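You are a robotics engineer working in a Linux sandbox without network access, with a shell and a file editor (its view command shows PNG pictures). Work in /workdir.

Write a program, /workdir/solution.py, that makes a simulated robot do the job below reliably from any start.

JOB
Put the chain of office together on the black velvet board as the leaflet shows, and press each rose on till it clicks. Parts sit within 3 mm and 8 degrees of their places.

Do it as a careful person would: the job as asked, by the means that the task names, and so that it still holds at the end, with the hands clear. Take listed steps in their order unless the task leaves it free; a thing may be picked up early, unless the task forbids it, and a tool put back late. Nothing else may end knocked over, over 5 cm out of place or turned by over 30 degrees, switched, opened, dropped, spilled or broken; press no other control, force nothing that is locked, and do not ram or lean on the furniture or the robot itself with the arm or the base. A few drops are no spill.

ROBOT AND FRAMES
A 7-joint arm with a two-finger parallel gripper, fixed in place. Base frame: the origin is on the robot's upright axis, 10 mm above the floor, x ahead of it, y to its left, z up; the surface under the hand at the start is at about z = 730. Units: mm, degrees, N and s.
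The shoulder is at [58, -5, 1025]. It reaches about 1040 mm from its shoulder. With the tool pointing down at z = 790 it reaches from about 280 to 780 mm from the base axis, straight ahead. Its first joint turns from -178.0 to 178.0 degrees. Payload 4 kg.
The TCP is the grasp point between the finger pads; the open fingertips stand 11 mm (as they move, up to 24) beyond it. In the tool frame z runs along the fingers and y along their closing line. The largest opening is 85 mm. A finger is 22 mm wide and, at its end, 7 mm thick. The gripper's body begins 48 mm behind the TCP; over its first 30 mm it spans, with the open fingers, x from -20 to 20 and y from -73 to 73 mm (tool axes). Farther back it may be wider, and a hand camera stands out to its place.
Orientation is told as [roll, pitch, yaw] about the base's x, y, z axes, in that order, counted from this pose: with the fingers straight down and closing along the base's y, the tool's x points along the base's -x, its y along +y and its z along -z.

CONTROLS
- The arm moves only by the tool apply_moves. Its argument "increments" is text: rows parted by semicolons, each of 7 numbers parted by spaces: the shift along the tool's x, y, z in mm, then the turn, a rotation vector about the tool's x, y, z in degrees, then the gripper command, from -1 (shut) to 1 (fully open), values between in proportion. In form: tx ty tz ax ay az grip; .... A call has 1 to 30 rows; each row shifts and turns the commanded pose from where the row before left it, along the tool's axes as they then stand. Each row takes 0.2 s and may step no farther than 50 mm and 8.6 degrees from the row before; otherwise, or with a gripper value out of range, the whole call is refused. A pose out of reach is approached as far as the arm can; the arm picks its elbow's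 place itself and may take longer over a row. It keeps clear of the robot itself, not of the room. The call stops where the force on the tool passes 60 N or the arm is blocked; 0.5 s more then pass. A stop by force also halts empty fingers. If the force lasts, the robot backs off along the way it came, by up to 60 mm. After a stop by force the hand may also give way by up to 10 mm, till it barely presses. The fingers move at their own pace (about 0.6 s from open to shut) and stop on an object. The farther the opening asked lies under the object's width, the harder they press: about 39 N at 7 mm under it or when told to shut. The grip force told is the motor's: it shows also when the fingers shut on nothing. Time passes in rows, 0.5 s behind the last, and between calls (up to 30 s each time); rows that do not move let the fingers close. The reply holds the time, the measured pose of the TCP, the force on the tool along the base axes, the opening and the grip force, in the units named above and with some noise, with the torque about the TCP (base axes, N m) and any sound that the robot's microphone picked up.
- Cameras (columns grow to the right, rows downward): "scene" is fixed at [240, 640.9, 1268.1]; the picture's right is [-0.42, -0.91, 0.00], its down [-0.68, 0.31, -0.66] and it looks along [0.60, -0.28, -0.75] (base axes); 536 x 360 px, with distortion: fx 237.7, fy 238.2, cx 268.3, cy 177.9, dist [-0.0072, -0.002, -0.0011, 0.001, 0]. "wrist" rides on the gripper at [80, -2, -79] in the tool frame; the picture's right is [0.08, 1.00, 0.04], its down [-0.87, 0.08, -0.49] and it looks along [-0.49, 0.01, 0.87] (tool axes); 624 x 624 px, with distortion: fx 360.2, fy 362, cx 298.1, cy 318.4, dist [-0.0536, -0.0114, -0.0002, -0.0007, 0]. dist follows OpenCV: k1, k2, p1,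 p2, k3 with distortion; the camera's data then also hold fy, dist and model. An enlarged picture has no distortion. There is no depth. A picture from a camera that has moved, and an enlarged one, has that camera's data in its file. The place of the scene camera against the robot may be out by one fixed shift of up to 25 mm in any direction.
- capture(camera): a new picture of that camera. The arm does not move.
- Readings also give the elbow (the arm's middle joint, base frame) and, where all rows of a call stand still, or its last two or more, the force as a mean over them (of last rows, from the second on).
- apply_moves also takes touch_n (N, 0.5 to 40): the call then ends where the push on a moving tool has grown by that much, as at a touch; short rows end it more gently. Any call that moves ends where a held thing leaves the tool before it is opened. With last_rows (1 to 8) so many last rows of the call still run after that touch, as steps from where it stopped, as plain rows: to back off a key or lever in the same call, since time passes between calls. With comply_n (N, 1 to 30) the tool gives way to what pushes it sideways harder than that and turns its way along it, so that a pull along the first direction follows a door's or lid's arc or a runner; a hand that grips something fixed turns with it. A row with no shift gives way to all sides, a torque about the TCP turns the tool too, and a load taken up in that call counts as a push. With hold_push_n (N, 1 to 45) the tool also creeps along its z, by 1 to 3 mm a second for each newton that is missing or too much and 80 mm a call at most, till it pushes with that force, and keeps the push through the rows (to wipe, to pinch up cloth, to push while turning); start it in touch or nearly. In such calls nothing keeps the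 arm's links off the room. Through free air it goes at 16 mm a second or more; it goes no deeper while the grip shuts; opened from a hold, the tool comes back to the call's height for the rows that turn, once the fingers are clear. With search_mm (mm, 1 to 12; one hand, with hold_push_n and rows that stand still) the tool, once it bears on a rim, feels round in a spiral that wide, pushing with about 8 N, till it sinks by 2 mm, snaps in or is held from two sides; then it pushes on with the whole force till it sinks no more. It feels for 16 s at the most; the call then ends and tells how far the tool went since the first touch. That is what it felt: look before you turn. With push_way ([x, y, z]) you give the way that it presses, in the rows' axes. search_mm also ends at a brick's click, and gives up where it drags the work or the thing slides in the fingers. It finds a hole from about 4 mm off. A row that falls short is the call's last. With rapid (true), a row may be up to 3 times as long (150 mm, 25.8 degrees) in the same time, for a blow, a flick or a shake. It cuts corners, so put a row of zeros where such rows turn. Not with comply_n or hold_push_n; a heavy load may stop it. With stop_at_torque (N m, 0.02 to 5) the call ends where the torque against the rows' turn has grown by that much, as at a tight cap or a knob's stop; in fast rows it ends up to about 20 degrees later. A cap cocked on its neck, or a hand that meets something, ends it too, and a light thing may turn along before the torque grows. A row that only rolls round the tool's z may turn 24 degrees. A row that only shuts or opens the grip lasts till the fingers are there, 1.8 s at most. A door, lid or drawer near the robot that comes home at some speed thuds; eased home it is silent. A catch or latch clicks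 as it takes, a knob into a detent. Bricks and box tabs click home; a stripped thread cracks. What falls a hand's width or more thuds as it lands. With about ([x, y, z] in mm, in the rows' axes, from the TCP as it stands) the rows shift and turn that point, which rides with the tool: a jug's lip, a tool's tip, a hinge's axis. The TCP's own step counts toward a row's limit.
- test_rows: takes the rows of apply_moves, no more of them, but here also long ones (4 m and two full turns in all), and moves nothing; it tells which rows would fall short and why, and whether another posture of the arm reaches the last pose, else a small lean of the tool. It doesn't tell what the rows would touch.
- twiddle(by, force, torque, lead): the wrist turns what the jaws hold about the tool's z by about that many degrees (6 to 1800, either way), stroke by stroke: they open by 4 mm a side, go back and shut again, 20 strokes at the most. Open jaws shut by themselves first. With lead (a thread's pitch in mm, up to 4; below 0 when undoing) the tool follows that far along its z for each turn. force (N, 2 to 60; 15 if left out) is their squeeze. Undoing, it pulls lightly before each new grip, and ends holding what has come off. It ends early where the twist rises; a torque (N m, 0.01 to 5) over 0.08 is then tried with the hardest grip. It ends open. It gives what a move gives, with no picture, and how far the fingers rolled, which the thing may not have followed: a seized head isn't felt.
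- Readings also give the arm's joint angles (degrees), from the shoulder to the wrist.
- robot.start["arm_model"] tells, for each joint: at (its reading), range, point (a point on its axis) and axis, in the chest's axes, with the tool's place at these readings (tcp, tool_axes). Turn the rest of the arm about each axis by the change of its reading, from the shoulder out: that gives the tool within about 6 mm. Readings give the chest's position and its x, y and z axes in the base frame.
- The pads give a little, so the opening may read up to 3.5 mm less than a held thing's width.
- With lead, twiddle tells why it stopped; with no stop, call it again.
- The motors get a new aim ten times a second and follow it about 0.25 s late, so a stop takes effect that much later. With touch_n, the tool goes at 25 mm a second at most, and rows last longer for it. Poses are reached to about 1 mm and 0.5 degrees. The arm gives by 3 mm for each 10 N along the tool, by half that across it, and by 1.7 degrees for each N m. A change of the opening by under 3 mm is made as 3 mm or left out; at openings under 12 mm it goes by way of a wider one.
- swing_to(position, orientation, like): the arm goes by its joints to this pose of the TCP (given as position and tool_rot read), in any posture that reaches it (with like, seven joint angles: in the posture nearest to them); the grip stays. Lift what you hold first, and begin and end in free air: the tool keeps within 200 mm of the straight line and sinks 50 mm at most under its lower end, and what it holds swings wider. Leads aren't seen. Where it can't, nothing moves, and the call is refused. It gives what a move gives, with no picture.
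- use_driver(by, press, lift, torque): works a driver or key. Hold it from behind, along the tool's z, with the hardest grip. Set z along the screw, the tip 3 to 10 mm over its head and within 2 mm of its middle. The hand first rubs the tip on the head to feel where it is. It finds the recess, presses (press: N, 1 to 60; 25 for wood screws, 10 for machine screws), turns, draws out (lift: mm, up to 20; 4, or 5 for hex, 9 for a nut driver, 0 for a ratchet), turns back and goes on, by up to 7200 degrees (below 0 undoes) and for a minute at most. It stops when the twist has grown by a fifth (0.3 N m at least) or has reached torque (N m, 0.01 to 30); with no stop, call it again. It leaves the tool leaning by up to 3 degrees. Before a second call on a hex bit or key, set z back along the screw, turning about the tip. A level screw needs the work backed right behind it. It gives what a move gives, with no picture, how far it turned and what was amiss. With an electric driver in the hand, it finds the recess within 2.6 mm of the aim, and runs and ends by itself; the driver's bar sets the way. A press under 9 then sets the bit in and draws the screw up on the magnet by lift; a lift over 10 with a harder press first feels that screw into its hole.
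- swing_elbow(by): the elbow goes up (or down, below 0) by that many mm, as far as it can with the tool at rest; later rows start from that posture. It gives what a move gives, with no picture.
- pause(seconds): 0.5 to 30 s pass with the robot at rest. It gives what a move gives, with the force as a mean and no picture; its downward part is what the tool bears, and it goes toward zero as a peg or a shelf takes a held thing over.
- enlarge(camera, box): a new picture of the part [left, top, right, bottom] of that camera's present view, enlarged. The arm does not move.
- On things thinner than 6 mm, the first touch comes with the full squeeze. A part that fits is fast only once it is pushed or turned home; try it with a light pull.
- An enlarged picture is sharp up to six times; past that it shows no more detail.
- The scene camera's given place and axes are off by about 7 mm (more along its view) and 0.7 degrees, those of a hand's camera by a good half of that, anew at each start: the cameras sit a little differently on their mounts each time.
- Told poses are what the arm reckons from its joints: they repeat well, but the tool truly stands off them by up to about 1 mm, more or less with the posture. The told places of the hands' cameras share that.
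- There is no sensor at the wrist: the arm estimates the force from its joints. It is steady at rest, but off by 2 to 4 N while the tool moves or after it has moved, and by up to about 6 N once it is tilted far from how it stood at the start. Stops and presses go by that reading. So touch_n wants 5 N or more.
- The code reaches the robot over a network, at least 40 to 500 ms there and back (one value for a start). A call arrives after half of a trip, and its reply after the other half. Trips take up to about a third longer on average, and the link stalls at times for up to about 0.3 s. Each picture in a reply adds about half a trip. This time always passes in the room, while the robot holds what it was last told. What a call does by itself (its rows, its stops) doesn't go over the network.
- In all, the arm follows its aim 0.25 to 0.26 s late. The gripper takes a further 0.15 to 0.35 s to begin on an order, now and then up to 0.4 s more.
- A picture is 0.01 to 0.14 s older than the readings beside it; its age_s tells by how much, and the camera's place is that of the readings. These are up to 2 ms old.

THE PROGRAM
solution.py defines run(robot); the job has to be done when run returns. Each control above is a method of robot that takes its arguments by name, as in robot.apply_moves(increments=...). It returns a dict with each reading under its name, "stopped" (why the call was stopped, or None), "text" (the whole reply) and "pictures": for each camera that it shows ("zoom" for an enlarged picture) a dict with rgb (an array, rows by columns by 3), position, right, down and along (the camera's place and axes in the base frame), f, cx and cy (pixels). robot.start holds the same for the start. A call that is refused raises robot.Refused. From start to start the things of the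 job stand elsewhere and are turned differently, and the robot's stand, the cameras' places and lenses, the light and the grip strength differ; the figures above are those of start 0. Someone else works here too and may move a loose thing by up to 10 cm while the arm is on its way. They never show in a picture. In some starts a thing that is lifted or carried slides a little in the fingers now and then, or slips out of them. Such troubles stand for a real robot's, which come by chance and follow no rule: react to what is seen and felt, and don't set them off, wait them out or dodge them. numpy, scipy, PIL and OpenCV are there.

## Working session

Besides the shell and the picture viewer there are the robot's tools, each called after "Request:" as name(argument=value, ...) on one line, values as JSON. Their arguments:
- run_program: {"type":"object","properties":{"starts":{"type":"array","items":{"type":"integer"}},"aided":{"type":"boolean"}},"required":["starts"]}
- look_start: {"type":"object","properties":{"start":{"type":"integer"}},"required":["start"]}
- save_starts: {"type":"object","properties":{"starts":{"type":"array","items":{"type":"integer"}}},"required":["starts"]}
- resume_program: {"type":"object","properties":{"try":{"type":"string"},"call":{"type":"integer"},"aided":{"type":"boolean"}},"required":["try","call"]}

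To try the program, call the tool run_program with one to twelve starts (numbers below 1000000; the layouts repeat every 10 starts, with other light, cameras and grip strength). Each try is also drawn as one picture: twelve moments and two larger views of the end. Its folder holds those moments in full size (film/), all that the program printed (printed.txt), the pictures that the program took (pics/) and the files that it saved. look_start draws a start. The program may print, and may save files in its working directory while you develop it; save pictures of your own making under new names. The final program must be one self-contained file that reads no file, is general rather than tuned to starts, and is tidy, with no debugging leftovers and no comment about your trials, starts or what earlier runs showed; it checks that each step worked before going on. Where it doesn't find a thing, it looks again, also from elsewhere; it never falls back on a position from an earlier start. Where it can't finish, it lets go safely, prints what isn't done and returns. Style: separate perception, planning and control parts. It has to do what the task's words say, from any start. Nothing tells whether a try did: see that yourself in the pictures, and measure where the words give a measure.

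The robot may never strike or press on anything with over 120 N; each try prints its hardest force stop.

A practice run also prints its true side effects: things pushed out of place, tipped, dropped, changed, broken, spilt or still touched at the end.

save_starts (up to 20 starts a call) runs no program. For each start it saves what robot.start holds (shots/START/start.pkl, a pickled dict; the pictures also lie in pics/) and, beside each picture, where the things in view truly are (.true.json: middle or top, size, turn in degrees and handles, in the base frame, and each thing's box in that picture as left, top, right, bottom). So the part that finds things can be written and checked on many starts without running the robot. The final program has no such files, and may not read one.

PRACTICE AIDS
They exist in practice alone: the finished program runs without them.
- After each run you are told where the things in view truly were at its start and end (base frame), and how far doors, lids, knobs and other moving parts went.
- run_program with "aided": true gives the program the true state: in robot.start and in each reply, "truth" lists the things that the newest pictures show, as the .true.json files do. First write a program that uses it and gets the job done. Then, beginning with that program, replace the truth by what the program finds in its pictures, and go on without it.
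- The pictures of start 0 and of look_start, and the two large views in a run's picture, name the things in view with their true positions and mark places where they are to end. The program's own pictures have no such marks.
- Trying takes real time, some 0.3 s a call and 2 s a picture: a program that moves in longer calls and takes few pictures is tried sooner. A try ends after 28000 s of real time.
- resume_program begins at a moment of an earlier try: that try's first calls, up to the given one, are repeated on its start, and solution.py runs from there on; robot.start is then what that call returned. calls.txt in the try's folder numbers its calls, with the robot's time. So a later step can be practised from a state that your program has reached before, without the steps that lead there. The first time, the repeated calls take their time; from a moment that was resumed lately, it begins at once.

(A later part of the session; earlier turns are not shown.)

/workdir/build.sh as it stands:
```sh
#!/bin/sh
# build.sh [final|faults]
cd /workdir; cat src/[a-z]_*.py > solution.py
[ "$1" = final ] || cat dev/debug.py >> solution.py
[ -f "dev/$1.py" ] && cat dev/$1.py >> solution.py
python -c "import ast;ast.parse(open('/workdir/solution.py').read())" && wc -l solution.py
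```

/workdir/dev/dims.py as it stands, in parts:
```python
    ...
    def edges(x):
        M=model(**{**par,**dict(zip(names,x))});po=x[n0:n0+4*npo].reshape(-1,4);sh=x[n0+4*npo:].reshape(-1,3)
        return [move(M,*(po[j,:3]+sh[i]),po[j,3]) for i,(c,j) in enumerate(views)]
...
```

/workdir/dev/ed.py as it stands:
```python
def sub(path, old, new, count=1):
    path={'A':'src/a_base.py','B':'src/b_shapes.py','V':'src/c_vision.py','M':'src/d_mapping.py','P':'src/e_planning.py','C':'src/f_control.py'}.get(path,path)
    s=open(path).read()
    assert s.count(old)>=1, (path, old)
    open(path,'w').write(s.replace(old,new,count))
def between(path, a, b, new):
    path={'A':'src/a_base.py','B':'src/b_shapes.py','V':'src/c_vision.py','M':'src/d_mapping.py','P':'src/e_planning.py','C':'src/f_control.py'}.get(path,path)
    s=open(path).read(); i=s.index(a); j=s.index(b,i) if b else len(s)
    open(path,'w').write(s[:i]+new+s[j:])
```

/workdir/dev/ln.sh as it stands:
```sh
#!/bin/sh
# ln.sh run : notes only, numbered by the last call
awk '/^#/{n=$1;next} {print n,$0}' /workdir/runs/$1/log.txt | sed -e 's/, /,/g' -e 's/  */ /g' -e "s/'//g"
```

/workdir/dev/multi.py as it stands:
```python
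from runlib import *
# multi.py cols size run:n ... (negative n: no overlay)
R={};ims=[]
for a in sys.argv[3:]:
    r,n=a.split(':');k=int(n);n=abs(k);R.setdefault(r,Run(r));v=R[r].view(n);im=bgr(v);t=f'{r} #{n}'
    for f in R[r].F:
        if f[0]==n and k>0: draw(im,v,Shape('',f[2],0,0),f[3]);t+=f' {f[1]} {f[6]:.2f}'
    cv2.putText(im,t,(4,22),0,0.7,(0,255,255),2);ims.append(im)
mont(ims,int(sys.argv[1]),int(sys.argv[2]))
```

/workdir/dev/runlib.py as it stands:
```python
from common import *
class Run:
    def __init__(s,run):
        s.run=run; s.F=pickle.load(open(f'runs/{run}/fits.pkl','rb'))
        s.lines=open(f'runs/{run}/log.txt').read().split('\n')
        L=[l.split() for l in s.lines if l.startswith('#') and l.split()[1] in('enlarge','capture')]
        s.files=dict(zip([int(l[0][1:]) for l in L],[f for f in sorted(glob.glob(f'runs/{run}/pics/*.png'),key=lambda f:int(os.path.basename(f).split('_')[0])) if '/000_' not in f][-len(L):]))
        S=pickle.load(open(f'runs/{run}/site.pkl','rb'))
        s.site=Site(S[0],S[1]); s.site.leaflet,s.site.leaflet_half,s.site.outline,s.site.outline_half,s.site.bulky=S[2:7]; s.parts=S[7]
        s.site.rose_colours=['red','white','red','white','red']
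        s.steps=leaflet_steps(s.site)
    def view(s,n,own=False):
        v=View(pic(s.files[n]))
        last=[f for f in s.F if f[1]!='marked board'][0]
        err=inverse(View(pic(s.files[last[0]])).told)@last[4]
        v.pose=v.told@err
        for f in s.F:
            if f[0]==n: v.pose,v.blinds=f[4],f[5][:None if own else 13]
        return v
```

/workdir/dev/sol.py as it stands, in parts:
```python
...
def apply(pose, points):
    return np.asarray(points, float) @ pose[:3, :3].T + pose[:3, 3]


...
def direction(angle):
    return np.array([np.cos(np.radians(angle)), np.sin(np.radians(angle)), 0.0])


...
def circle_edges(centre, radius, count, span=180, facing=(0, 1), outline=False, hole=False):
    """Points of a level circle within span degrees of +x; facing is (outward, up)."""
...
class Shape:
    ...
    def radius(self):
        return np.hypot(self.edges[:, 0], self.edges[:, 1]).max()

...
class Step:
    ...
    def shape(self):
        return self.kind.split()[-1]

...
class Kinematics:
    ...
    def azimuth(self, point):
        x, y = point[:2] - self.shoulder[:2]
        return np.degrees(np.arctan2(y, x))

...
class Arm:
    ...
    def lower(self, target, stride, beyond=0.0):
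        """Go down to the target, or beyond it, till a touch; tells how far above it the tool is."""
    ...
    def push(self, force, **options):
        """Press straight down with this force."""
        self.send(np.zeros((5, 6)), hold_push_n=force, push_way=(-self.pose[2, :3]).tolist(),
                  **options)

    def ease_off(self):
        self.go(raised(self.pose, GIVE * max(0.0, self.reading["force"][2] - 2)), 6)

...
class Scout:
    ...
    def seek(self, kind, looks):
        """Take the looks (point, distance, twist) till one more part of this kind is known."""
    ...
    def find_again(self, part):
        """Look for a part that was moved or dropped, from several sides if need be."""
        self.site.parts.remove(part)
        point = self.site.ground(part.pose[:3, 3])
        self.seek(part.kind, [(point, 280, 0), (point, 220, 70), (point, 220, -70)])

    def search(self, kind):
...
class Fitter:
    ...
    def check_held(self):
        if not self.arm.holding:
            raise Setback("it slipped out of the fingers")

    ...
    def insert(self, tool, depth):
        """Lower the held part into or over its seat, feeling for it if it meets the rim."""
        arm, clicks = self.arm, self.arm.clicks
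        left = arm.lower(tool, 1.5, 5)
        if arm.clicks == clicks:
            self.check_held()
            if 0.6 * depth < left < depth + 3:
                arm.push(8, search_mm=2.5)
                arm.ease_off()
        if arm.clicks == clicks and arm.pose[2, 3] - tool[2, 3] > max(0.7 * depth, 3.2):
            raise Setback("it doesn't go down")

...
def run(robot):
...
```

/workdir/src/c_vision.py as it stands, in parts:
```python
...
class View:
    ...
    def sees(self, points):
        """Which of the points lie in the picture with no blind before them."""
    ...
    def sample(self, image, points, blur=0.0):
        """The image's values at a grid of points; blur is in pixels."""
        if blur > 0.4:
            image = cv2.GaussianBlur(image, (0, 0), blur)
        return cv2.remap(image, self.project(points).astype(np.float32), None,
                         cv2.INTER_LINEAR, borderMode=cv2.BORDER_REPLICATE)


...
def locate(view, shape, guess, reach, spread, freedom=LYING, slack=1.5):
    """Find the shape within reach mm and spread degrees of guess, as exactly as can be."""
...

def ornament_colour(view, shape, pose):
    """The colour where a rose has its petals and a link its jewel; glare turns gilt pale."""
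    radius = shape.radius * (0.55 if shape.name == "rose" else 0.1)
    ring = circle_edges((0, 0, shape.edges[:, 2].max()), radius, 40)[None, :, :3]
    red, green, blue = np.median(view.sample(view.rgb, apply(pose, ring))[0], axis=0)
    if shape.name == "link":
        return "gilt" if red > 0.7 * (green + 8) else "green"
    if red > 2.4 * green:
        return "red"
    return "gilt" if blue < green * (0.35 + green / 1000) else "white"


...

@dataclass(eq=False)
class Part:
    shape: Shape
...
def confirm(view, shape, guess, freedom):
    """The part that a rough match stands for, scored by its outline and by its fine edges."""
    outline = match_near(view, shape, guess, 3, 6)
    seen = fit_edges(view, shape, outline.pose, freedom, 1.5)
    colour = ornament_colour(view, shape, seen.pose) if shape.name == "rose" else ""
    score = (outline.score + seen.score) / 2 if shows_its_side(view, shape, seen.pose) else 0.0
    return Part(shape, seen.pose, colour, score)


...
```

View /workdir/dev/m.png

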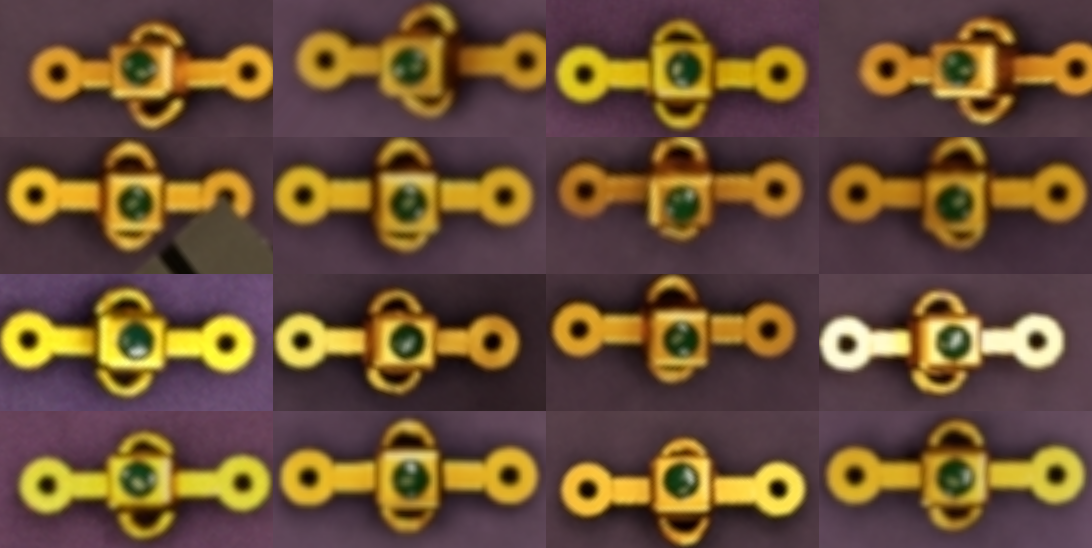

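```bash
cd /workdir && cat > dev/t21.py <<'EOF'
from runlib import *
def meas(v,sh,pose):
    top=sh.edges[:,2].max()
    rings=np.array([circle_edges((0,0,top),sh.radius*s,24)[:,:3] for s in (0.03,0.07,0.11)])
    c=v.sample(v.rgb,apply(pose,rings)).reshape(-1,3)
    return np.percentile(c[:,0]/(c[:,1]+8),20)
out=[]
for d in sorted(glob.glob('runs/01[5689]_start*')):
    try: R=Run(os.path.basename(d))
    except: continue
    for f in R.F:
        if f[1]=='link' and f[6]>0.55:
            out.append((meas(R.view(f[0]),Shape('',f[2],0,0),f[3]),'near',R.run,f[0]))
    if not R.run.startswith('019'): continue
    ns=[];n=0
    for l in R.lines:
        if l.startswith('#'): n=int(l.split()[0][1:])
        if l.strip().startswith('detect'): ns.append(n)
    for n in ns:
        v=R.view(n)
        for kind,pose in R.parts:
            sh=R.site.shapes[kind.split()[-1]]
            if sh.name=='link' and v.sees(apply(pose,sh.edges[:,:3])).all():
                s=locate(v,sh,pose,8,8)
                if s.score>0.6: out.append((meas(v,sh,s.pose),'far',R.run,n))
out.sort()
print('far',[round(float(o[0]),2) for o in out if o[1]=='far'][-8:])
N=[round(float(o[0]),2) for o in out if o[1]=='near']
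print([x for x in N if x<0.7][-6:],[x for x in N if x>=0.7][:8])
EOF
python dev/t21.py
```

```text
far [0.56, 0.58, 0.59, 0.61, 0.62, 0.63, 0.67, 0.73]
[0.2, 0.23, 0.25, 0.25, 0.31, 0.33] [0.92, 0.95, 0.97, 0.97, 0.98, 0.98, 0.99, 1.02]
```

```bash
cd /workdir && python - <<'EOF'
s=open('dev/t21.py').read()
a=s.index('def meas');b=s.index('out=[]')
s=s[:a]+'''def meas(v,sh,pose):
    top=sh.edges[:,2].max()
    rings=np.array([circle_edges((0,0,top),sh.radius*s,40)[:,:3] for s in (0.08,0.21)])
    i,o=np.median(v.sample(v.rgb,apply(pose,rings)),axis=1)
    return (i[0])/(o[0]+1)
'''+s[b:]
open('dev/t22.py','w').write(s)
EOF
python dev/t22.py
```

```text
far [0.27, 0.27, 0.27, 0.28, 0.28, 0.28, 0.29, 0.31]
[0.1, 0.1, 0.12, 0.2, 0.56, 0.68] [0.79, 0.8, 0.8, 0.81, 0.81, 0.82, 0.83, 0.84]
```

```bash
cd /workdir && python - <<'EOF'
import sys; sys.path.insert(0,'dev')
from ed import *
between('V','def ornament_colour','@dataclass(eq=False)\nclass Part','''def top_colours(view, shape, pose, shares):
    """Red, green and blue along rings on a part's top, at these shares of its radius."""
    middle = (0, 0, shape.edges[:, 2].max())
    rings = [circle_edges(middle, share * shape.radius, 40)[:, :3] for share in shares]
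    return view.sample(view.rgb, apply(pose, rings)).reshape(-1, 3).T


def petal_colour(view, shape, pose):
    """The colour where a rose has its petals; the brighter gilt shines, the paler it is."""
    red, green, blue = np.median(top_colours(view, shape, pose, [0.55]), axis=1)
    if red > 2.3 * green:
        return "red"
    return "gilt" if blue < green * (0.35 + green / 1000) else "white"


def shows_its_side(view, shape, pose):
    """Whether a part lies on the same side as the shape: links and roses have plain backs."""
    if shape.name == "rose":
        return (petal_colour(view, shape, pose) == "gilt") == shape.overturned
    if shape.name == "link":
        red, green, _ = top_colours(view, shape, pose, [0.03, 0.07, 0.11])
        green_jewel = np.percentile(red / (green + 8), 20) < 0.83
        return green_jewel != shape.overturned
    return True


''')
sub('V','colour = ornament_colour(view, shape, seen.pose)','colour = petal_colour(view, shape, seen.pose)')
EOF
grep -n ornament src/*.py dev/debug.py dev/faults.py dev/flip*.py; ./build.sh
cat > dev/t23.py <<'EOF'
from runlib import *
R=Run('019_start104')
for f in R.F:
    if f[1]=='link' and f[0] in (186,196,202,211,224,267,287):
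        over=len(f[2])==len(R.site.shapes['overturned link'].edges)
        print(f[0],over,shows_its_side(R.view(f[0]),R.site.shapes['overturned '*over+'link'],f[3]))
EOF
python dev/t23.py
```

```text
2036 solution.py
186 True True
196 True True
202 True True
211 False True
224 False True
267 True True
287 True True
```

Request:
run_program(starts=[104,110,111,112,113,114,115,116])

```text
start 104: the program ran to its end; ended at 752 s after 437 calls; force stops 0; side effects: none; picture: runs/020_start104/film.png
truly, at the start (base frame, mm): gilt back plate middle [668.0, 203.0, 745.0], turned -155.0 degrees; gilt back plate middle [185.0, 666.0, 745.0], turned -97.0 degrees; pendant plate middle [-47.0, 660.0, 745.0], turned -148.0 degrees; gilt back plate middle [679.0, 91.0, 745.0], turned 126.0 degrees; gilt back plate middle [127.0, 845.0, 745.0], turned 34.0 degrees; gilt link middle [614.0, 91.0, 740.0], turned -88.0 degrees; gilt link middle [591.0, -4.0, 740.0], turned -68.0 degrees; gilt link middle [580.0, 284.0, 740.0], turned 2.0 degrees; gilt link middle [475.0, 168.0, 740.0], turned -173.0 degrees; red enamel rose middle [126.0, 451.0, 742.0], turned -38.0 degrees; white enamel rose middle [99.0, 722.0, 742.0], turned -137.0 degrees; red enamel rose middle [532.0, 455.0, 742.0], turned -9.0 degrees; white enamel rose middle [346.0, 212.0, 742.0], turned -70.0 degrees; red enamel rose middle [494.0, 231.0, 742.0], turned -86.0 degrees
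truly, at the end (base frame, mm): gilt back plate middle [411.0, 414.0, 757.0], turned 156.0 degrees; gilt back plate middle [291.0, 619.0, 757.0], turned -95.0 degrees; pendant plate middle [315.0, 437.0, 757.0], turned -47.0 degrees; gilt back plate middle [300.0, 535.0, 757.0], turned -71.0 degrees; gilt back plate middle [494.0, 397.0, 757.0], turned -180.0 degrees; gilt link middle [292.0, 577.0, 760.0], turned 96.0 degrees; gilt link middle [319.0, 498.0, 760.0], turned 120.0 degrees; gilt link middle [376.0, 436.0, 760.0], turned 145.0 degrees; gilt link middle [452.0, 403.0, 760.0], turned 168.0 degrees; red enamel rose middle [291.0, 619.0, 767.0], turned -95.0 degrees; white enamel rose middle [411.0, 414.0, 767.0], turned 120.0 degrees; red enamel rose middle [494.0, 397.0, 767.0], turned 146.0 degrees; white enamel rose middle [300.0, 535.0, 767.0], turned -71.0 degrees; red enamel rose middle [343.0, 463.0, 767.0], turned -47.0 degrees; chain leaflet middle [545.0, 648.0, 876.0], turned -47.0 degrees
Trouble with the pendant: it doesn't sit right.
Trouble with the plate: it slipped out of the fingers.
Trouble with the link: it slipped out of the fingers.
Trouble with the link: it slipped out of the fingers.
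The chain is put together.

start 110: the program ran to its end; ended at 570 s after 320 calls; force stops 0; side effects: none; picture: runs/020_start110/film.png
truly, at the start (base frame, mm): gilt back plate middle [401.0, 524.0, 740.0], turned -21.0 degrees; gilt back plate middle [583.0, 502.0, 740.0], turned 113.0 degrees; pendant plate middle [679.0, 538.0, 740.0], turned 69.0 degrees; gilt back plate middle [415.0, 617.0, 740.0], turned -108.0 degrees; gilt back plate middle [463.0, 686.0, 740.0], turned -46.0 degrees; gilt link middle [671.0, -98.0, 736.0], turned 91.0 degrees; gilt link middle [566.0, -157.0, 736.0], turned -167.0 degrees; gilt link middle [487.0, -297.0, 736.0], turned -111.0 degrees; gilt link middle [657.0, -263.0, 736.0], turned 8.0 degrees; red enamel rose middle [376.0, -176.0, 737.0], turned -87.0 degrees; white enamel rose middle [407.0, -63.0, 737.0], turned 120.0 degrees; red enamel rose middle [357.0, -293.0, 737.0], turned -15.0 degrees; white enamel rose middle [568.0, -82.0, 737.0], turned 101.0 degrees; red enamel rose middle [341.0, -116.0, 737.0], turned 151.0 degrees
truly, at the end (base frame, mm): gilt back plate middle [553.0, 374.0, 752.0], turned 44.0 degrees; gilt back plate middle [515.0, 149.0, 752.0], turned -64.0 degrees; pendant plate middle [459.0, 226.0, 752.0], turned -88.0 degrees; gilt back plate middle [509.0, 307.0, 752.0], turned -111.0 degrees; gilt back plate middle [565.0, 85.0, 752.0], turned -40.0 degrees; gilt link middle [503.0, 187.0, 755.0], turned -76.0 degrees; gilt link middle [499.0, 267.0, 755.0], turned -100.0 degrees; gilt link middle [537.0, 115.0, 755.0], turned 128.0 degrees; gilt link middle [528.0, 342.0, 755.0], turned 57.0 degrees; red enamel rose middle [495.0, 227.0,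 761.0], turned -88.0 degrees; white enamel rose middle [515.0, 149.0, 761.0], turned 151.0 degrees; red enamel rose middle [553.0, 374.0, 761.0], turned 9.0 degrees; white enamel rose middle [509.0, 307.0, 761.0], turned 177.0 degrees; red enamel rose middle [565.0, 85.0, 761.0], turned 176.0 degrees; chain leaflet middle [752.0, 209.0, 868.0], turned -90.0 degrees
Trouble with the plate: it doesn't lie as it did.
The chain is put together.

start 111: the program ran to its end; ended at 583 s after 359 calls; force stops 0; side effects: none; picture: runs/020_start111/film.png
truly, at the start (base frame, mm): gilt back plate middle [516.0, 536.0, 754.0], turned 54.0 degrees; gilt back plate middle [468.0, 623.0, 754.0], turned 84.0 degrees; pendant plate middle [651.0, 591.0, 754.0], turned -31.0 degrees; gilt back plate middle [385.0, 426.0, 754.0], turned -122.0 degrees; gilt back plate middle [663.0, -126.0, 754.0], turned 19.0 degrees; gilt link middle [574.0, -336.0, 749.0], turned 53.0 degrees; gilt link middle [599.0, -207.0, 749.0], turned -44.0 degrees; gilt link middle [770.0, -188.0, 749.0], turned 164.0 degrees; gilt link middle [501.0, -285.0, 749.0], turned 90.0 degrees; red enamel rose middle [505.0, -150.0, 751.0], turned 7.0 degrees; white enamel rose middle [387.0, 53.0, 751.0], turned -69.0 degrees; red enamel rose middle [364.0, 154.0, 751.0], turned 150.0 degrees; white enamel rose middle [565.0, 402.0, 751.0], turned -29.0 degrees; red enamel rose middle [682.0, -268.0, 751.0], turned -171.0 degrees
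truly, at the end (base frame, mm): gilt back plate middle [577.0, 298.0, 767.0], turned 52.0 degrees; gilt back plate middle [631.0, -12.0, 767.0], turned -32.0 degrees; pendant plate middle [497.0, 125.0, 767.0], turned -80.0 degrees; gilt back plate middle [568.0, 50.0, 767.0], turned 124.0 degrees; gilt back plate middle [539.0, 220.0, 767.0], turned -104.0 degrees; gilt link middle [555.0, 261.0, 770.0], turned -115.0 degrees; gilt link middle [549.0, 90.0, 770.0], turned 112.0 degrees; gilt link middle [597.0, 17.0, 770.0], turned 135.0 degrees; gilt link middle [534.0, 176.0, 770.0], turned -92.0 degrees; red enamel rose middle [631.0, -12.0, 777.0], turned -176.0 degrees; white enamel rose middle [568.0, 50.0, 777.0], turned -128.0 degrees; red enamel rose middle [536.0, 132.0, 777.0], turned -80.0 degrees; white enamel rose middle [539.0, 220.0, 777.0], turned -104.0 degrees; red enamel rose middle [577.0, 298.0, 777.0], turned 159.0 degrees; chain leaflet middle [758.0, 205.0, 878.0], turned -81.0 degrees
Trouble with the plate: it doesn't lie as it did.
The chain is put together.

start 112: the program ran to its end; ended at 1014 s after 422 calls; force stops 0; side effects: none; picture: runs/020_start112/film.png
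truly, at the start (base frame, mm): gilt back plate middle [559.0, 316.0, 759.0], turned -101.0 degrees; gilt back plate middle [485.0, 153.0, 759.0], turned 116.0 degrees; pendant plate middle [315.0, 866.0, 759.0], turned 30.0 degrees; gilt back plate middle [161.0, 435.0, 759.0], turned -115.0 degrees; gilt back plate middle [361.0, 186.0, 759.0], turned -120.0 degrees; gilt link middle [706.0, 109.0, 755.0], turned 153.0 degrees; gilt link middle [692.0, 256.0, 755.0], turned 109.0 degrees; gilt link middle [646.0, 163.0, 755.0], turned 172.0 degrees; gilt link middle [291.0, 262.0, 755.0], turned 139.0 degrees; red enamel rose middle [188.0, 853.0, 756.0], turned -47.0 degrees; white enamel rose middle [-15.0, 790.0, 756.0], turned -170.0 degrees; red enamel rose middle [496.0, 256.0, 756.0], turned 133.0 degrees; white enamel rose middle [71.0, 573.0, 756.0], turned -119.0 degrees; red enamel rose middle [685.0, 359.0, 756.0], turned 70.0 degrees
truly, at the end (base frame, mm): gilt back plate middle [398.0, 410.0, 771.0], turned 152.0 degrees; gilt back plate middle [295.0, 617.0, 771.0], turned 82.0 degrees; pendant plate middle [306.0, 439.0, 771.0], turned -51.0 degrees; gilt back plate middle [477.0, 387.0, 771.0], turned 176.0 degrees; gilt back plate middle [299.0, 535.0, 771.0], turned -76.0 degrees; gilt link middle [294.0, 576.0, 775.0], turned -88.0 degrees; gilt link middle [365.0, 433.0, 775.0], turned -40.0 degrees; gilt link middle [314.0, 497.0, 775.0], turned -64.0 degrees; gilt link middle [437.0, 395.0, 775.0], turned -16.0 degrees; red enamel rose middle [477.0, 387.0, 781.0], turned 140.0 degrees; white enamel rose middle [398.0, 410.0, 781.0], turned -100.0 degrees; red enamel rose middle [295.0, 617.0, 781.0], turned 117.0 degrees; white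 enamel rose middle [299.0, 535.0, 781.0], turned -147.0 degrees; red enamel rose middle [335.0, 462.0, 781.0], turned 93.0 degrees; chain leaflet middle [559.0, 602.0, 890.0], turned -47.0 degrees
Trouble with the pendant: the fingers didn't get a proper hold.
Trouble with the plate: it slipped out of the fingers.
Trouble with the plate: it slipped out of the fingers.
The chain is put together.

start 113: the program ran to its end; ended at 640 s after 347 calls; force stops 0; side effects: none; picture: runs/020_start113/film.png
truly, at the start (base frame, mm): gilt back plate middle [605.0, 454.0, 751.0], turned 120.0 degrees; gilt back plate middle [885.0, -140.0, 751.0], turned -19.0 degrees; pendant plate middle [475.0, 375.0, 751.0], turned 96.0 degrees; gilt back plate middle [459.0, -37.0, 751.0], turned -59.0 degrees; gilt back plate middle [986.0, -103.0, 751.0], turned 148.0 degrees; gilt link middle [382.0, 243.0, 747.0], turned 117.0 degrees; gilt link middle [537.0, -91.0, 747.0], turned -10.0 degrees; gilt link middle [739.0, -357.0, 747.0], turned -110.0 degrees; gilt link middle [624.0, -178.0, 747.0], turned 134.0 degrees; red enamel rose middle [702.0, 143.0, 748.0], turned 95.0 degrees; white enamel rose middle [681.0, -280.0, 748.0], turned 69.0 degrees; red enamel rose middle [798.0, -33.0, 748.0], turned -17.0 degrees; white enamel rose middle [751.0, -96.0, 748.0], turned -102.0 degrees; red enamel rose middle [264.0, 437.0, 748.0], turned -78.0 degrees; chain leaflet middle [792.0, 252.0, 872.0], turned -54.0 degrees
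truly, at the end (base frame, mm): gilt back plate middle [551.0, 153.0, 763.0], turned -77.0 degrees; gilt back plate middle [645.0, 27.0, 763.0], turned -29.0 degrees; pendant plate middle [556.0, 58.0, 763.0], turned -53.0 degrees; gilt back plate middle [550.0, 233.0, 763.0], turned 79.0 degrees; gilt back plate middle [721.0, 3.0, 763.0], turned 173.0 degrees; gilt link middle [547.0, 192.0, 766.0], turned -89.0 degrees; gilt link middle [612.0, 51.0, 766.0], turned -41.0 degrees; gilt link middle [682.0, 13.0, 766.0], turned -17.0 degrees; gilt link middle [565.0, 115.0, 766.0], turned -66.0 degrees; red enamel rose middle [721.0, 3.0, 772.0], turned -151.0 degrees; white enamel rose middle [551.0, 153.0, 772.0], turned 67.0 degrees; red enamel rose middle [585.0, 80.0, 772.0], turned -53.0 degrees; white enamel rose middle [645.0, 27.0, 772.0], turned -29.0 degrees; red enamel rose middle [550.0, 233.0, 772.0], turned -101.0 degrees; chain leaflet middle [792.0, 252.0, 872.0], turned -54.0 degrees
The chain is put together.

start 114: the program ran to its end; ended at 616 s after 344 calls; force stops 0; side effects: none; picture: runs/020_start114/film.png
truly, at the start (base frame, mm): gilt back plate middle [668.0, 203.0, 745.0], turned -155.0 degrees; gilt back plate middle [185.0, 666.0, 745.0], turned -97.0 degrees; pendant plate middle [-47.0, 660.0, 745.0], turned -148.0 degrees; gilt back plate middle [679.0, 91.0, 745.0], turned 126.0 degrees; gilt back plate middle [127.0, 845.0, 745.0], turned 34.0 degrees; gilt link middle [614.0, 91.0, 740.0], turned -88.0 degrees; gilt link middle [591.0, -4.0, 740.0], turned -68.0 degrees; gilt link middle [580.0, 284.0, 740.0], turned 2.0 degrees; gilt link middle [475.0, 168.0, 740.0], turned -173.0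 degrees; red enamel rose middle [126.0, 451.0, 742.0], turned -38.0 degrees; white enamel rose middle [99.0, 722.0, 742.0], turned -137.0 degrees; red enamel rose middle [532.0, 455.0, 742.0], turned -9.0 degrees; white enamel rose middle [346.0, 212.0, 742.0], turned -70.0 degrees; red enamel rose middle [494.0, 231.0, 742.0], turned -86.0 degrees
truly, at the end (base frame, mm): gilt back plate middle [412.0, 415.0, 757.0], turned 157.0 degrees; gilt back plate middle [292.0, 619.0, 757.0], turned -96.0 degrees; pendant plate middle [316.0, 438.0, 757.0], turned -47.0 degrees; gilt back plate middle [301.0, 536.0, 757.0], turned -71.0 degrees; gilt back plate middle [494.0, 398.0, 757.0], turned -180.0 degrees; gilt link middle [293.0, 577.0, 760.0], turned 97.0 degrees; gilt link middle [319.0, 498.0, 760.0], turned 121.0 degrees; gilt link middle [452.0, 403.0, 760.0], turned -12.0 degrees; gilt link middle [375.0, 437.0, 760.0], turned 145.0 degrees; red enamel rose middle [292.0, 619.0, 767.0], turned -96.0 degrees; white enamel rose middle [412.0, 415.0, 767.0], turned 121.0 degrees; red enamel rose middle [494.0, 398.0, 767.0], turned 145.0 degrees; white enamel rose middle [301.0, 536.0, 767.0], turned -71.0 degrees; red enamel rose middle [343.0, 464.0, 767.0], turned -47.0 degrees; chain leaflet middle [545.0, 648.0, 876.0], turned -47.0 degrees
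Trouble with the link: it slipped out of the fingers.
The chain is put together.

start 115: the program ran to its end; ended at 621 s after 374 calls; force stops 0; side effects: none; picture: runs/020_start115/film.png
truly, at the start (base frame, mm): gilt back plate middle [414.0, 105.0, 752.0], turned -136.0 degrees; gilt back plate middle [519.0, -154.0, 752.0], turned 138.0 degrees; pendant plate middle [795.0, 509.0, 752.0], turned 110.0 degrees; gilt back plate middle [419.0, -184.0, 752.0], turned -124.0 degrees; gilt back plate middle [581.0, 470.0, 752.0], turned 46.0 degrees; gilt link middle [506.0, -64.0, 747.0], turned -129.0 degrees; gilt link middle [586.0, 646.0, 747.0], turned -15.0 degrees; gilt link middle [773.0, -158.0, 747.0], turned 92.0 degrees; gilt link middle [414.0, -87.0, 747.0], turned 129.0 degrees; red enamel rose middle [637.0, -85.0, 749.0], turned -81.0 degrees; white enamel rose middle [517.0, 578.0, 749.0], turned -56.0 degrees; red enamel rose middle [425.0, 28.0, 749.0], turned -137.0 degrees; white enamel rose middle [644.0, -203.0, 749.0], turned -81.0 degrees; red enamel rose middle [463.0, -326.0, 749.0], turned -105.0 degrees; wig dryer door middle [435.0, -710.0, 1162.0], turned to 0.0 degrees (shut 0.0, open 115.0)
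truly, at the end (base frame, mm): gilt back plate middle [652.0, 34.0, 765.0], turned 136.0 degrees; gilt back plate middle [602.0, 109.0, 765.0], turned -68.0 degrees; pendant plate middle [546.0, 199.0, 765.0], turned -92.0 degrees; gilt back plate middle [607.0, 285.0, 765.0], turned 64.0 degrees; gilt back plate middle [662.0, 356.0, 765.0], turned 40.0 degrees; gilt link middle [632.0, 323.0, 769.0], turned 51.0 degrees; gilt link middle [624.0, 69.0, 769.0], turned 123.0 degrees; gilt link middle [591.0, 153.0, 769.0], turned -80.0 degrees; gilt link middle [593.0, 243.0, 769.0], turned -103.0 degrees; red enamel rose middle [586.0, 198.0, 776.0], turned -92.0 degrees; white enamel rose middle [602.0, 109.0, 776.0], turned -141.0 degrees; red enamel rose middle [652.0, 34.0, 776.0], turned 173.0 degrees; white enamel rose middle [607.0, 285.0, 776.0], turned -115.0 degrees; red enamel rose middle [662.0, 356.0, 776.0], turned -68.0 degrees; chain leaflet middle [827.0, 207.0, 880.0], turned -90.0 degrees
truly, parts that move: wig dryer door turns from 0 (shut) to 115 (open) degrees: 0 at the start, 0 to 0 on the way, 0 at the end
The chain is put together.

start 116: the program ran to its end; ended at 555 s after 329 calls; force stops 0; side effects: none; picture: runs/020_start116/film.png
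truly, at the start (base frame, mm): gilt back plate middle [741.0, 38.0, 756.0], turned 125.0 degrees; gilt back plate middle [333.0, -709.0, 756.0], turned 5.0 degrees; pendant plate middle [559.0, 57.0, 756.0], turned -18.0 degrees; gilt back plate middle [168.0, -796.0, 756.0], turned -41.0 degrees; gilt back plate middle [525.0, -84.0, 756.0], turned 104.0 degrees; gilt link middle [435.0, -667.0, 751.0], turned 13.0 degrees; gilt link middle [140.0, -543.0, 751.0], turned 14.0 degrees; gilt link middle [174.0, -616.0, 751.0], turned 134.0 degrees; gilt link middle [326.0, -561.0, 751.0], turned -30.0 degrees; red enamel rose middle [213.0, -496.0, 753.0], turned -168.0 degrees; white enamel rose middle [357.0, -629.0, 753.0], turned -107.0 degrees; red enamel rose middle [70.0, -636.0, 753.0], turned -113.0 degrees; white enamel rose middle [626.0, -138.0, 753.0], turned -94.0 degrees; red enamel rose middle [355.0, -197.0, 753.0], turned 12.0 degrees
truly, at the end (base frame, mm): gilt back plate middle [499.0, -279.0, 768.0], turned -150.0 degrees; gilt back plate middle [402.0, -409.0, 768.0], turned 78.0 degrees; pendant plate middle [406.0, -312.0, 768.0], turned -126.0 degrees; gilt back plate middle [402.0, -492.0, 768.0], turned -79.0 degrees; gilt back plate middle [578.0, -254.0, 768.0], turned -174.0 degrees; gilt link middle [398.0, -450.0, 771.0], turned 89.0 degrees; gilt link middle [465.0, -304.0, 771.0], turned -138.0 degrees; gilt link middle [416.0, -370.0, 771.0], turned -114.0 degrees; gilt link middle [537.0, -263.0, 771.0], turned 17.0 degrees; red enamel rose middle [402.0, -492.0, 777.0], turned -151.0 degrees; white enamel rose middle [402.0, -409.0, 777.0], turned 42.0 degrees; red enamel rose middle [578.0, -254.0, 777.0], turned 114.0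 degrees; white enamel rose middle [499.0, -279.0, 777.0], turned -150.0 degrees; red enamel rose middle [436.0, -334.0, 777.0], turned 90.0 degrees; chain leaflet middle [666.0, -410.0, 870.0], turned -125.0 degrees
The chain is put together.
```

```bash
cd /workdir && ls runs/020_start104; sh dev/ln.sh 020_start104 | grep -B12 -A10 "sit right" | cut -c1-190; echo; sh dev/ln.sh 020_start112 | grep -E "PLAN|SETBACK|leaning|SITE" | cut -c1-170 | uniq | head -50
```

```text
calls.txt
film
film.png
fits.pkl
log.txt
pics
printed.txt
site.pkl
solution.py
#52 detect [(red rose,494,232,735,0.99),(link,580,285,734,0.96),(white rose,347,214,736,0.91),(link,476,169,735,0.91)]
#52 SITE 14 [lin,lin,lin,lin,pen,pla,pla,pla,pla,red,red,red,whi,whi] leaflet [ -2.02 176.03] -0.500 228.009 table [590. 290.] bulky [[267.0,1007.0,61.0,794.0]]
#52 PLAN pendant in nest 3 cost=10 final=True from=[-27. 628. 733.] across=0 cy=0 lean=0 twist=-156->-16 (0.0s)
#54 locate pendant s=0.84 [-27.19 628.4 733.87] yaw=-147.8 d= [ 0.2 -0.06 0.68 -0.07 -0.01 -0.09]
#60 locate pendant s=0.74 held d= [ 0.27 0.13 0.24 0.01 -0.29 0.07]
#60 locate nest s=0.98 [343.33 464.84 745.99] yaw=-47.3 d= [-0.24 0.34 -0.01 0.01 -0.01 0.1 ]
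#62 locate pendant s=0.78 held d= [-0.05 -0.11 -0.09 -0.01 0.1 -0.02]
#64 down [-0.18 0.65 2.05 0.15 0.08 -0.12]
#70 seated pendant s=0.28 d= [-2.03 3.38 1.02 4.43 4.14 -1.69]
#72 seated pendant s=0.24 d= [-1.85 3.4 -0.29 4.62 5.14 -1.62]
#75 seated pendant s=0.31 d= [-0.3 2.12 1.7 2.21 -0.25 0.18]
#77 seated pendant s=0.35 d= [-3. 4.32 0.37 3.68 3.9 -0.53]
#77 SETBACK it doesnt sit right
#79 seated pendant s=0.26 d= [ 2.11 -0.87 0.42 -2.7 -1.59 0.69]
#81 seated pendant s=0.23 d= [-1.51 2.55 -0.93 1.81 2.25 0.54]
#83 seated pendant s=0.30 d= [-0.43 2.54 2.02 2.17 -0.24 0.37]
#85 seated pendant s=0.28 d= [-2.51 4.1 0.91 4.76 4.4 -0.97]
#87 detect [(pendant,340,470,747,0.78)]
#87 PLAN pendant in nest 3 cost=52 final=False from=[340. 470. 747.] across=0 cy=0 lean=0 twist=-16->8 (0.4s)
#89 locate pendant s=0.85 [339.65 470.28 748.02] yaw=-46.9 d= [-0.46 0.16 1.29 3.05 2.12 0.01]
#99 locate pendant s=0.86 [221.51 567.31 746.03] yaw=-7.9 d= [ 0.48 -1.31 0.03 0.29 -0.04 -0.44]
#99 PLAN pendant in nest 3 cost=0 final=True from=[222. 567. 746.] across=0 cy=0 lean=0 twist=8->-16 (0.0s)
#101 locate pendant s=0.88 [221.28 567.35 746.02] yaw=-7.9 d= [-0.22 0.04 -0.01 0.02 -0. 0.01]

#51 SITE 14 [lin,lin,lin,lin,pen,pla,pla,pla,pla,red,red,red,whi,whi] leaflet [ 35.07 165.03] 4.000 225.568 table [588. 288.] bulky [[211.0,1034.0,61.0,809.0]]
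#51 PLAN pendant in nest 3 cost=112 final=False from=[296. 897. 750.] across=-45 cy=0 lean=45 twist=-0->-22 (1.2s)
#56 SETBACK the fingers didnt get a proper hold
#60 leaning []
#62 leaning []
#64 leaning []
#66 leaning []
#68 leaning []
#70 leaning []
#72 leaning []
#74 leaning []
#76 leaning []
#82 PLAN pendant in nest 3 cost=91 final=False from=[264. 807. 750.] across=-45 cy=0 lean=25 twist=-3->-22 (0.2s)
#94 PLAN pendant in nest 3 cost=0 final=True from=[211. 573. 761.] across=0 cy=0 lean=0 twist=23->-21 (0.0s)
#113 PLAN plate in nest 1 cost=0 final=True from=[485. 153. 749.] across=90 cy=0 lean=0 twist=-83->11 (0.1s)
#120 SETBACK it slipped out of the fingers
#123 PLAN plate in nest 1 cost=63 final=False from=[350. 397. 762.] across=45 cy=0 lean=0 twist=81->73 (0.4s)
#137 PLAN plate in nest 1 cost=0 final=True from=[348. 349. 761.] across=90 cy=0 lean=0 twist=118->11 (0.1s)
#153 PLAN plate in nest 2 cost=0 final=True from=[361. 188. 751.] across=90 cy=0 lean=0 twist=28->38 (0.1s)
#169 PLAN plate in nest 4 cost=0 final=True from=[559. 316. 751.] across=90 cy=0 lean=0 twist=46->-78 (0.0s)
#184 PLAN plate in nest 5 cost=0 final=True from=[161. 435. 748.] across=90 cy=0 lean=0 twist=-12->-46 (0.0s)
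#191 SETBACK it slipped out of the fingers
#194 PLAN plate in nest 5 cost=62 final=False from=[375. 368. 762.] across=-45 cy=0 lean=0 twist=5->3 (0.4s)
#209 PLAN plate in nest 5 cost=0 final=True from=[349. 350. 761.] across=90 cy=0 lean=0 twist=-10->-46 (0.0s)
#226 PLAN link between plates 1 and 2 cost=0 final=True from=[705. 108. 750.] across=90 cy=0 lean=0 twist=-36->24 (0.1s)
#242 PLAN link between plates 2 and 3 cost=0 final=True from=[645. 162. 750.] across=90 cy=0 lean=0 twist=-24->53 (0.0s)
#257 PLAN link between plates 3 and 4 cost=0 final=True from=[692. 256. 750.] across=90 cy=0 lean=0 twist=-93->85 (0.0s)
#274 PLAN link between plates 4 and 5 cost=0 final=True from=[292. 261. 749.] across=90 cy=0 lean=0 twist=-89->118 (0.0s)
#297 PLAN red rose on plate 1 cost=0 final=True from=[496. 258. 751.] across=18 cy=0 lean=0 twist=67->11 (0.1s)
#315 PLAN red rose on plate 3 cost=27 final=True from=[686. 357. 757.] across=18 cy=0 lean=-10 twist=-109->-111 (0.0s)
#334 PLAN red rose on plate 5 cost=88 final=False from=[189. 853. 750.] across=162 cy=0 lean=35 twist=15->7 (0.3s)
#346 PLAN red rose on plate 5 cost=0 final=True from=[215. 534. 761.] across=54 cy=0 lean=0 twist=78->-46 (0.0s)
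#364 PLAN white rose on plate 2 cost=0 final=True from=[ 72. 573. 751.] across=18 cy=0 lean=0 twist=44->38 (0.1s)
#381 PLAN white rose on plate 4 cost=74 final=False from=[-14. 789. 751.] across=54 cy=0 lean=20 twist=22->19 (0.3s)
#393 PLAN white rose on plate 4 cost=0 final=True from=[215. 534. 761.] across=18 cy=0 lean=0 twist=-18->102 (0.0s)
```

```bash
cd /workdir && grep -E "^#(6[1-9]|70) " runs/020_start104/log.txt | sed 's/ q=\[[^]]*\]//' | cut -c1-420; echo; awk '/^#52 /,/^#63 /' runs/020_start112/log.txt | sed 's/ q=\[[^]]*\]//' | cut -c1-260;  awk '/^#77 /,/^#90 /' runs/020_start112/log.txt | grep -v "^#" | cut -c1-200; python dev/multi.py 3 420 020_start104:62 020_start104:-70 020_start104:89 020_start112:53 020_start112:-60 020_start112:84
```

```text
#61 apply_m n=8 d=[55.2  9.8 27.7] g=0.0  -> t=144.9 p=[343.4, 464.5, 774.8] r=[-0.6, -0.3, -137.4] F=[-0.4, 0.7, -1.7] w=54.4/21.8
#62 enlarge {'camera': 'wrist', 'box': [207, 306, 401, 500]} X={'3.14 times; it has an f, cx and cy of its own': ''}
#63 apply_m n=8 d=[ 0.3 -0.1 11.4] g=0.0 {'touch_n': 7.0} -> t=147.5 p=[344.0, 464.9, 770.3] r=[-0.4, -0.2, -137.6] F=[-0.3, 0.6, -1.0] w=54.4/21.9 STOP=row 7: TOUCH
#64 apply_m n=5 d=[-0.4 -0.3  7. ] g=0.0 {'touch_n': 7.0} -> t=149.1 p=[343.3, 465.5, 770.4] r=[-0.6, -0.1, -137.6] F=[-1.1, 1.0, 0.0] w=54.4/21.8 STOP=row 5: TOUCH
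#65 apply_m n=5 d=[0. 0. 0.] g=0.0 {'hold_push_n': 8, 'push_way': [0.001745328365898309, 0.01047176816681055, 0.9999436463623115], 'search_mm': 2.5} -> t=166.0 p=[340.7, 468.0, 769.5] r=[-1.0, 0.2, -136.9] F=[0.8, 1.2, 2.5] w=54.4/21.6 X={'the tool went since the first touch': [-2.9, 2.8, -0.7]}
#66 apply_m n=1 d=[ 0.  -0.  -0.2] g=0.0  -> t=166.8 p=[340.6, 468.2, 769.5] r=[-0.9, 0.1, -136.9] F=[2.2, 1.2, 2.5] w=54.4/21.5
#67 apply_m n=1 d=[0. 0. 0.] g=60.4  -> t=168.4 p=[339.7, 468.6, 768.3] r=[-0.7, -0.3, -136.9] F=[-1.5, 1.6, -0.2] w=60.8/0.1
#68 apply_m n=4 d=[ -0.2  -0.5 -38.7] g=60.4  -> t=170.0 p=[339.5, 467.9, 806.3] r=[-0.7, -0.3, -136.9] F=[-2.2, -0.1, 0.0] w=60.8/0.0
#69 apply_m n=2 d=[-24.6  -4.9  -9.8] g=60.4  -> t=171.0 p=[318.5, 454.7, 816.2] r=[-0.7, -0.2, -136.8] F=[0.3, -0.2, 0.4] w=60.8/0.1
#70 enlarge {'camera': 'wrist', 'box': [221, 222, 417, 418]} X={'3.13 times; it has an f, cx and cy of its own': ''}

#52 apply_m n=23 d=[ 335.3 -300.6  527.7] g=65.5  -> t=134.9 p=[295.5, 892.5, 821.0] r=[-0.4, 45.0, -105.1] F=[-1.7, -0.2, -1.6] w=65.9/0.1
#53 enlarge {'camera': 'wrist', 'box': [239, 326, 448, 535]} X={'2.85 times; it has an f, cx and cy of its own': ''}
   locate pendant s=0.83 [296.7  898.1  749.25] yaw=30.1 d= [ 0.87  0.97 -1.17  0.18  0.07 -0.12]
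#54 apply_m n=2 d=[-25.2  -0.2  24.3] g=65.5  -> t=137.2 p=[295.4, 891.9, 786.7] r=[-0.4, 45.2, -105.1] F=[-2.6, -0.2, -0.8] w=65.9/0.1
#55 apply_m n=5 d=[-10.4  -0.3  10.3] g=65.5 {'touch_n': 7.0} -> t=139.2 p=[294.9, 890.8, 771.3] r=[0.3, 45.0, -104.6] F=[-1.4, 0.3, 0.3] w=65.9/0.1
#56 apply_m n=1 d=[0. 0. 0.] g=0.0  -> t=141.3 p=[295.9, 891.6, 773.8] r=[0.2, 44.8, -104.7] F=[-2.8, -0.5, 1.6] w=0.0/18.5
   SETBACK the fingers didn't get a proper hold
#57 apply_m n=1 d=[0. 0. 0.] g=6.0  -> t=143.1 p=[296.0, 892.1, 774.0] r=[0.2, 44.9, -104.8] F=[-1.9, 0.4, 3.2] w=6.1/0.0
#58 apply_m n=5 d=[ 33.1   0.1 -33.2] g=6.0  -> t=145.1 p=[295.5, 891.8, 818.2] r=[0.2, 44.8, -104.7] F=[-2.1, 0.2, -0.8] w=6.1/0.2
#59 apply_m n=5 d=[ -29.2    5.4 -134.1] g=6.0  -> t=147.0 p=[271.2, 786.5, 904.0] r=[0.1, 30.2, -104.9] F=[-2.8, 0.8, -1.1] w=6.1/0.1
#60 enlarge {'camera': 'wrist', 'box': [176, 117, 447, 388]} X={'2.24 times; it has an f, cx and cy of its own': ''}
   detect [('red rose', 189, 853, 750, 0.89), ('plate', 264, 807, 750, 0.67)]
   leaning []
#61 apply_m n=3 d=[-12.4 -33.6  58.4] g=6.0  -> t=166.4 p=[246.8, 816.7, 848.2] r=[-0.1, 29.8, -124.9] F=[-1.3, -0.1, -0.7] w=6.1/0.1
#62 enlarge {'camera': 'wrist', 'box': [176, 118, 446, 388]} X={'2.25 times; it has an f, cx and cy of its own': ''}
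   detect [('red rose', 189, 854, 749, 0.89)]
   leaning []
#63 apply_m n=2 d=[-12.7  -8.6   3.7] g=6.0  -> t=183.5 p=[235.4, 814.6, 838.5] r=[0.1, 35.2, -129.7] F=[-0.8, 0.2, -1.4] w=6.1/0.1
   detect [('white rose', 72, 573, 751, 0.89), ('plate', 161, 435, 749, 0.82)]
   detect [('white rose', -14, 789, 751, 0.89), ('red rose', 187, 852, 753, 0.86)]
   detect [('pendant', 264, 807, 750, 0.72), ('red rose', 189, 853, 752, 0.89)]
   PLAN pendant in nest 3 cost=91 final=False from=[264. 807. 750.] across=-45 cy=0 lean=25 twist=-3->-22 (0.2s)
   locate pendant s=0.83 [264.23 806.64 748.81] yaw=27.5 d= [ 0.49 -0.31 -1.05  0.49 -0.02 -0.05]
```

View /workdir/dev/m.png

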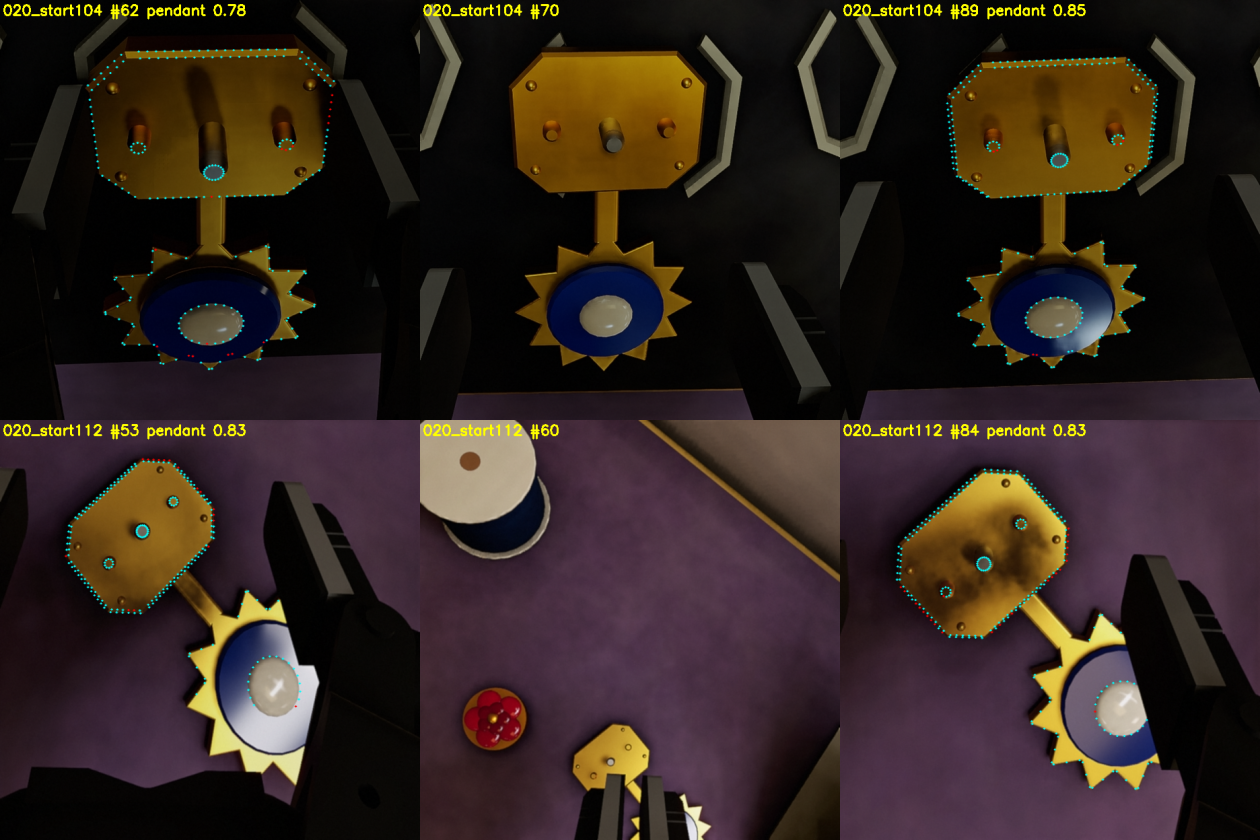

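```bash
cd /workdir && python - <<'EOF'
import sys; sys.path.insert(0,'dev')
from ed import *
sub('C','''        left = arm.lower(tool, 1.5, 5)
        if arm.clicks == clicks:
            self.check_held()
            if 0.6 * depth < left < depth + 3:
                arm.push(8, search_mm=2.5)
                arm.ease_off()
        if arm.clicks == clicks and arm.pose[2, 3] - tool[2, 3] > max(0.7 * depth, 3.2):
''','''        on_rim = max(0.65 * depth, 3.0)
        left = arm.lower(tool, 1.5, 5)
        if arm.clicks == clicks:
            self.check_held()
            if on_rim < left < depth + 3:
                arm.push(8, search_mm=2.5)
                arm.ease_off()
        if arm.clicks == clicks and arm.pose[2, 3] - tool[2, 3] > on_rim:
''')
sub('C','''        self.seek(part.kind, [(point, 280, 0), (point, 220, 70), (point, 220, -70)])
''','''        behind_fingers = point - 90 * direction(self.arm.kinematics.azimuth(point))
        self.seek(part.kind, [(point, 280, 0), (behind_fingers, 340, 0),
                              (point, 220, 70), (point, 220, -70)])
''')
EOF
./build.sh; awk 'length>100{print FILENAME": "FNR": "length}' src/*.py; grep -l "search_mm" runs/0[12]*/log.txt; grep -h "search_mm" runs/0[12]*/log.txt | sed 's/.*X=//' | cut -c1-150
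```

```text
2039 solution.py
src/e_planning.py: 296: 101
src/e_planning.py: 331: 101
src/f_control.py: 61: 101
runs/011_start29/log.txt
runs/012_start34/log.txt
runs/012_start37/log.txt
runs/015_start16/log.txt
runs/016_start16/log.txt
runs/018_start42/log.txt
runs/019_start102/log.txt
runs/019_start104/log.txt
runs/019_start109/log.txt
runs/020_start104/log.txt
runs/020_start112/log.txt
runs/020_start113/log.txt
{'the tool went since the first touch': [-0.2, 1.2, -6.9], 'heard': 'snap'}
{'the tool went since the first touch': [-0.6, -1.7, -0.2]}
{'the tool went since the first touch': [-2.2, 2.2, -0.1]}
{'the tool went since the first touch': [-0.7, -1.7, -0.3]}
{'the tool went since the first touch': [-0.3, -2.4, -0.4]}
{'the tool went since the first touch': [-1.8, -2.0, -0.3]}
{'the tool went since the first touch': [-0.5, 0.1, -0.8], 'heard': 'snap'}
{'the tool went since the first touch': [-0.4, -0.7, 0.0]}
{'the tool went since the first touch': [-2.3, 1.9, -7.1], 'heard': 'snap'}
{'the tool went since the first touch': [-3.1, -0.9, -4.2]}
{'the tool went since the first touch': [-0.8, -0.6, -0.1]}
{'the tool went since the first touch': [-1.8, -0.1, 0.0]}
{'the tool went since the first touch': [-1.9, -1.9, 0.1]}
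{'the tool went since the first touch': [-2.9, 2.8, -0.7]}
{'the tool went since the first touch': [-0.6, -1.3, -0.1]}
{'the tool went since the first touch': [0.9, 0.6, -6.8], 'heard': 'snap'}
```

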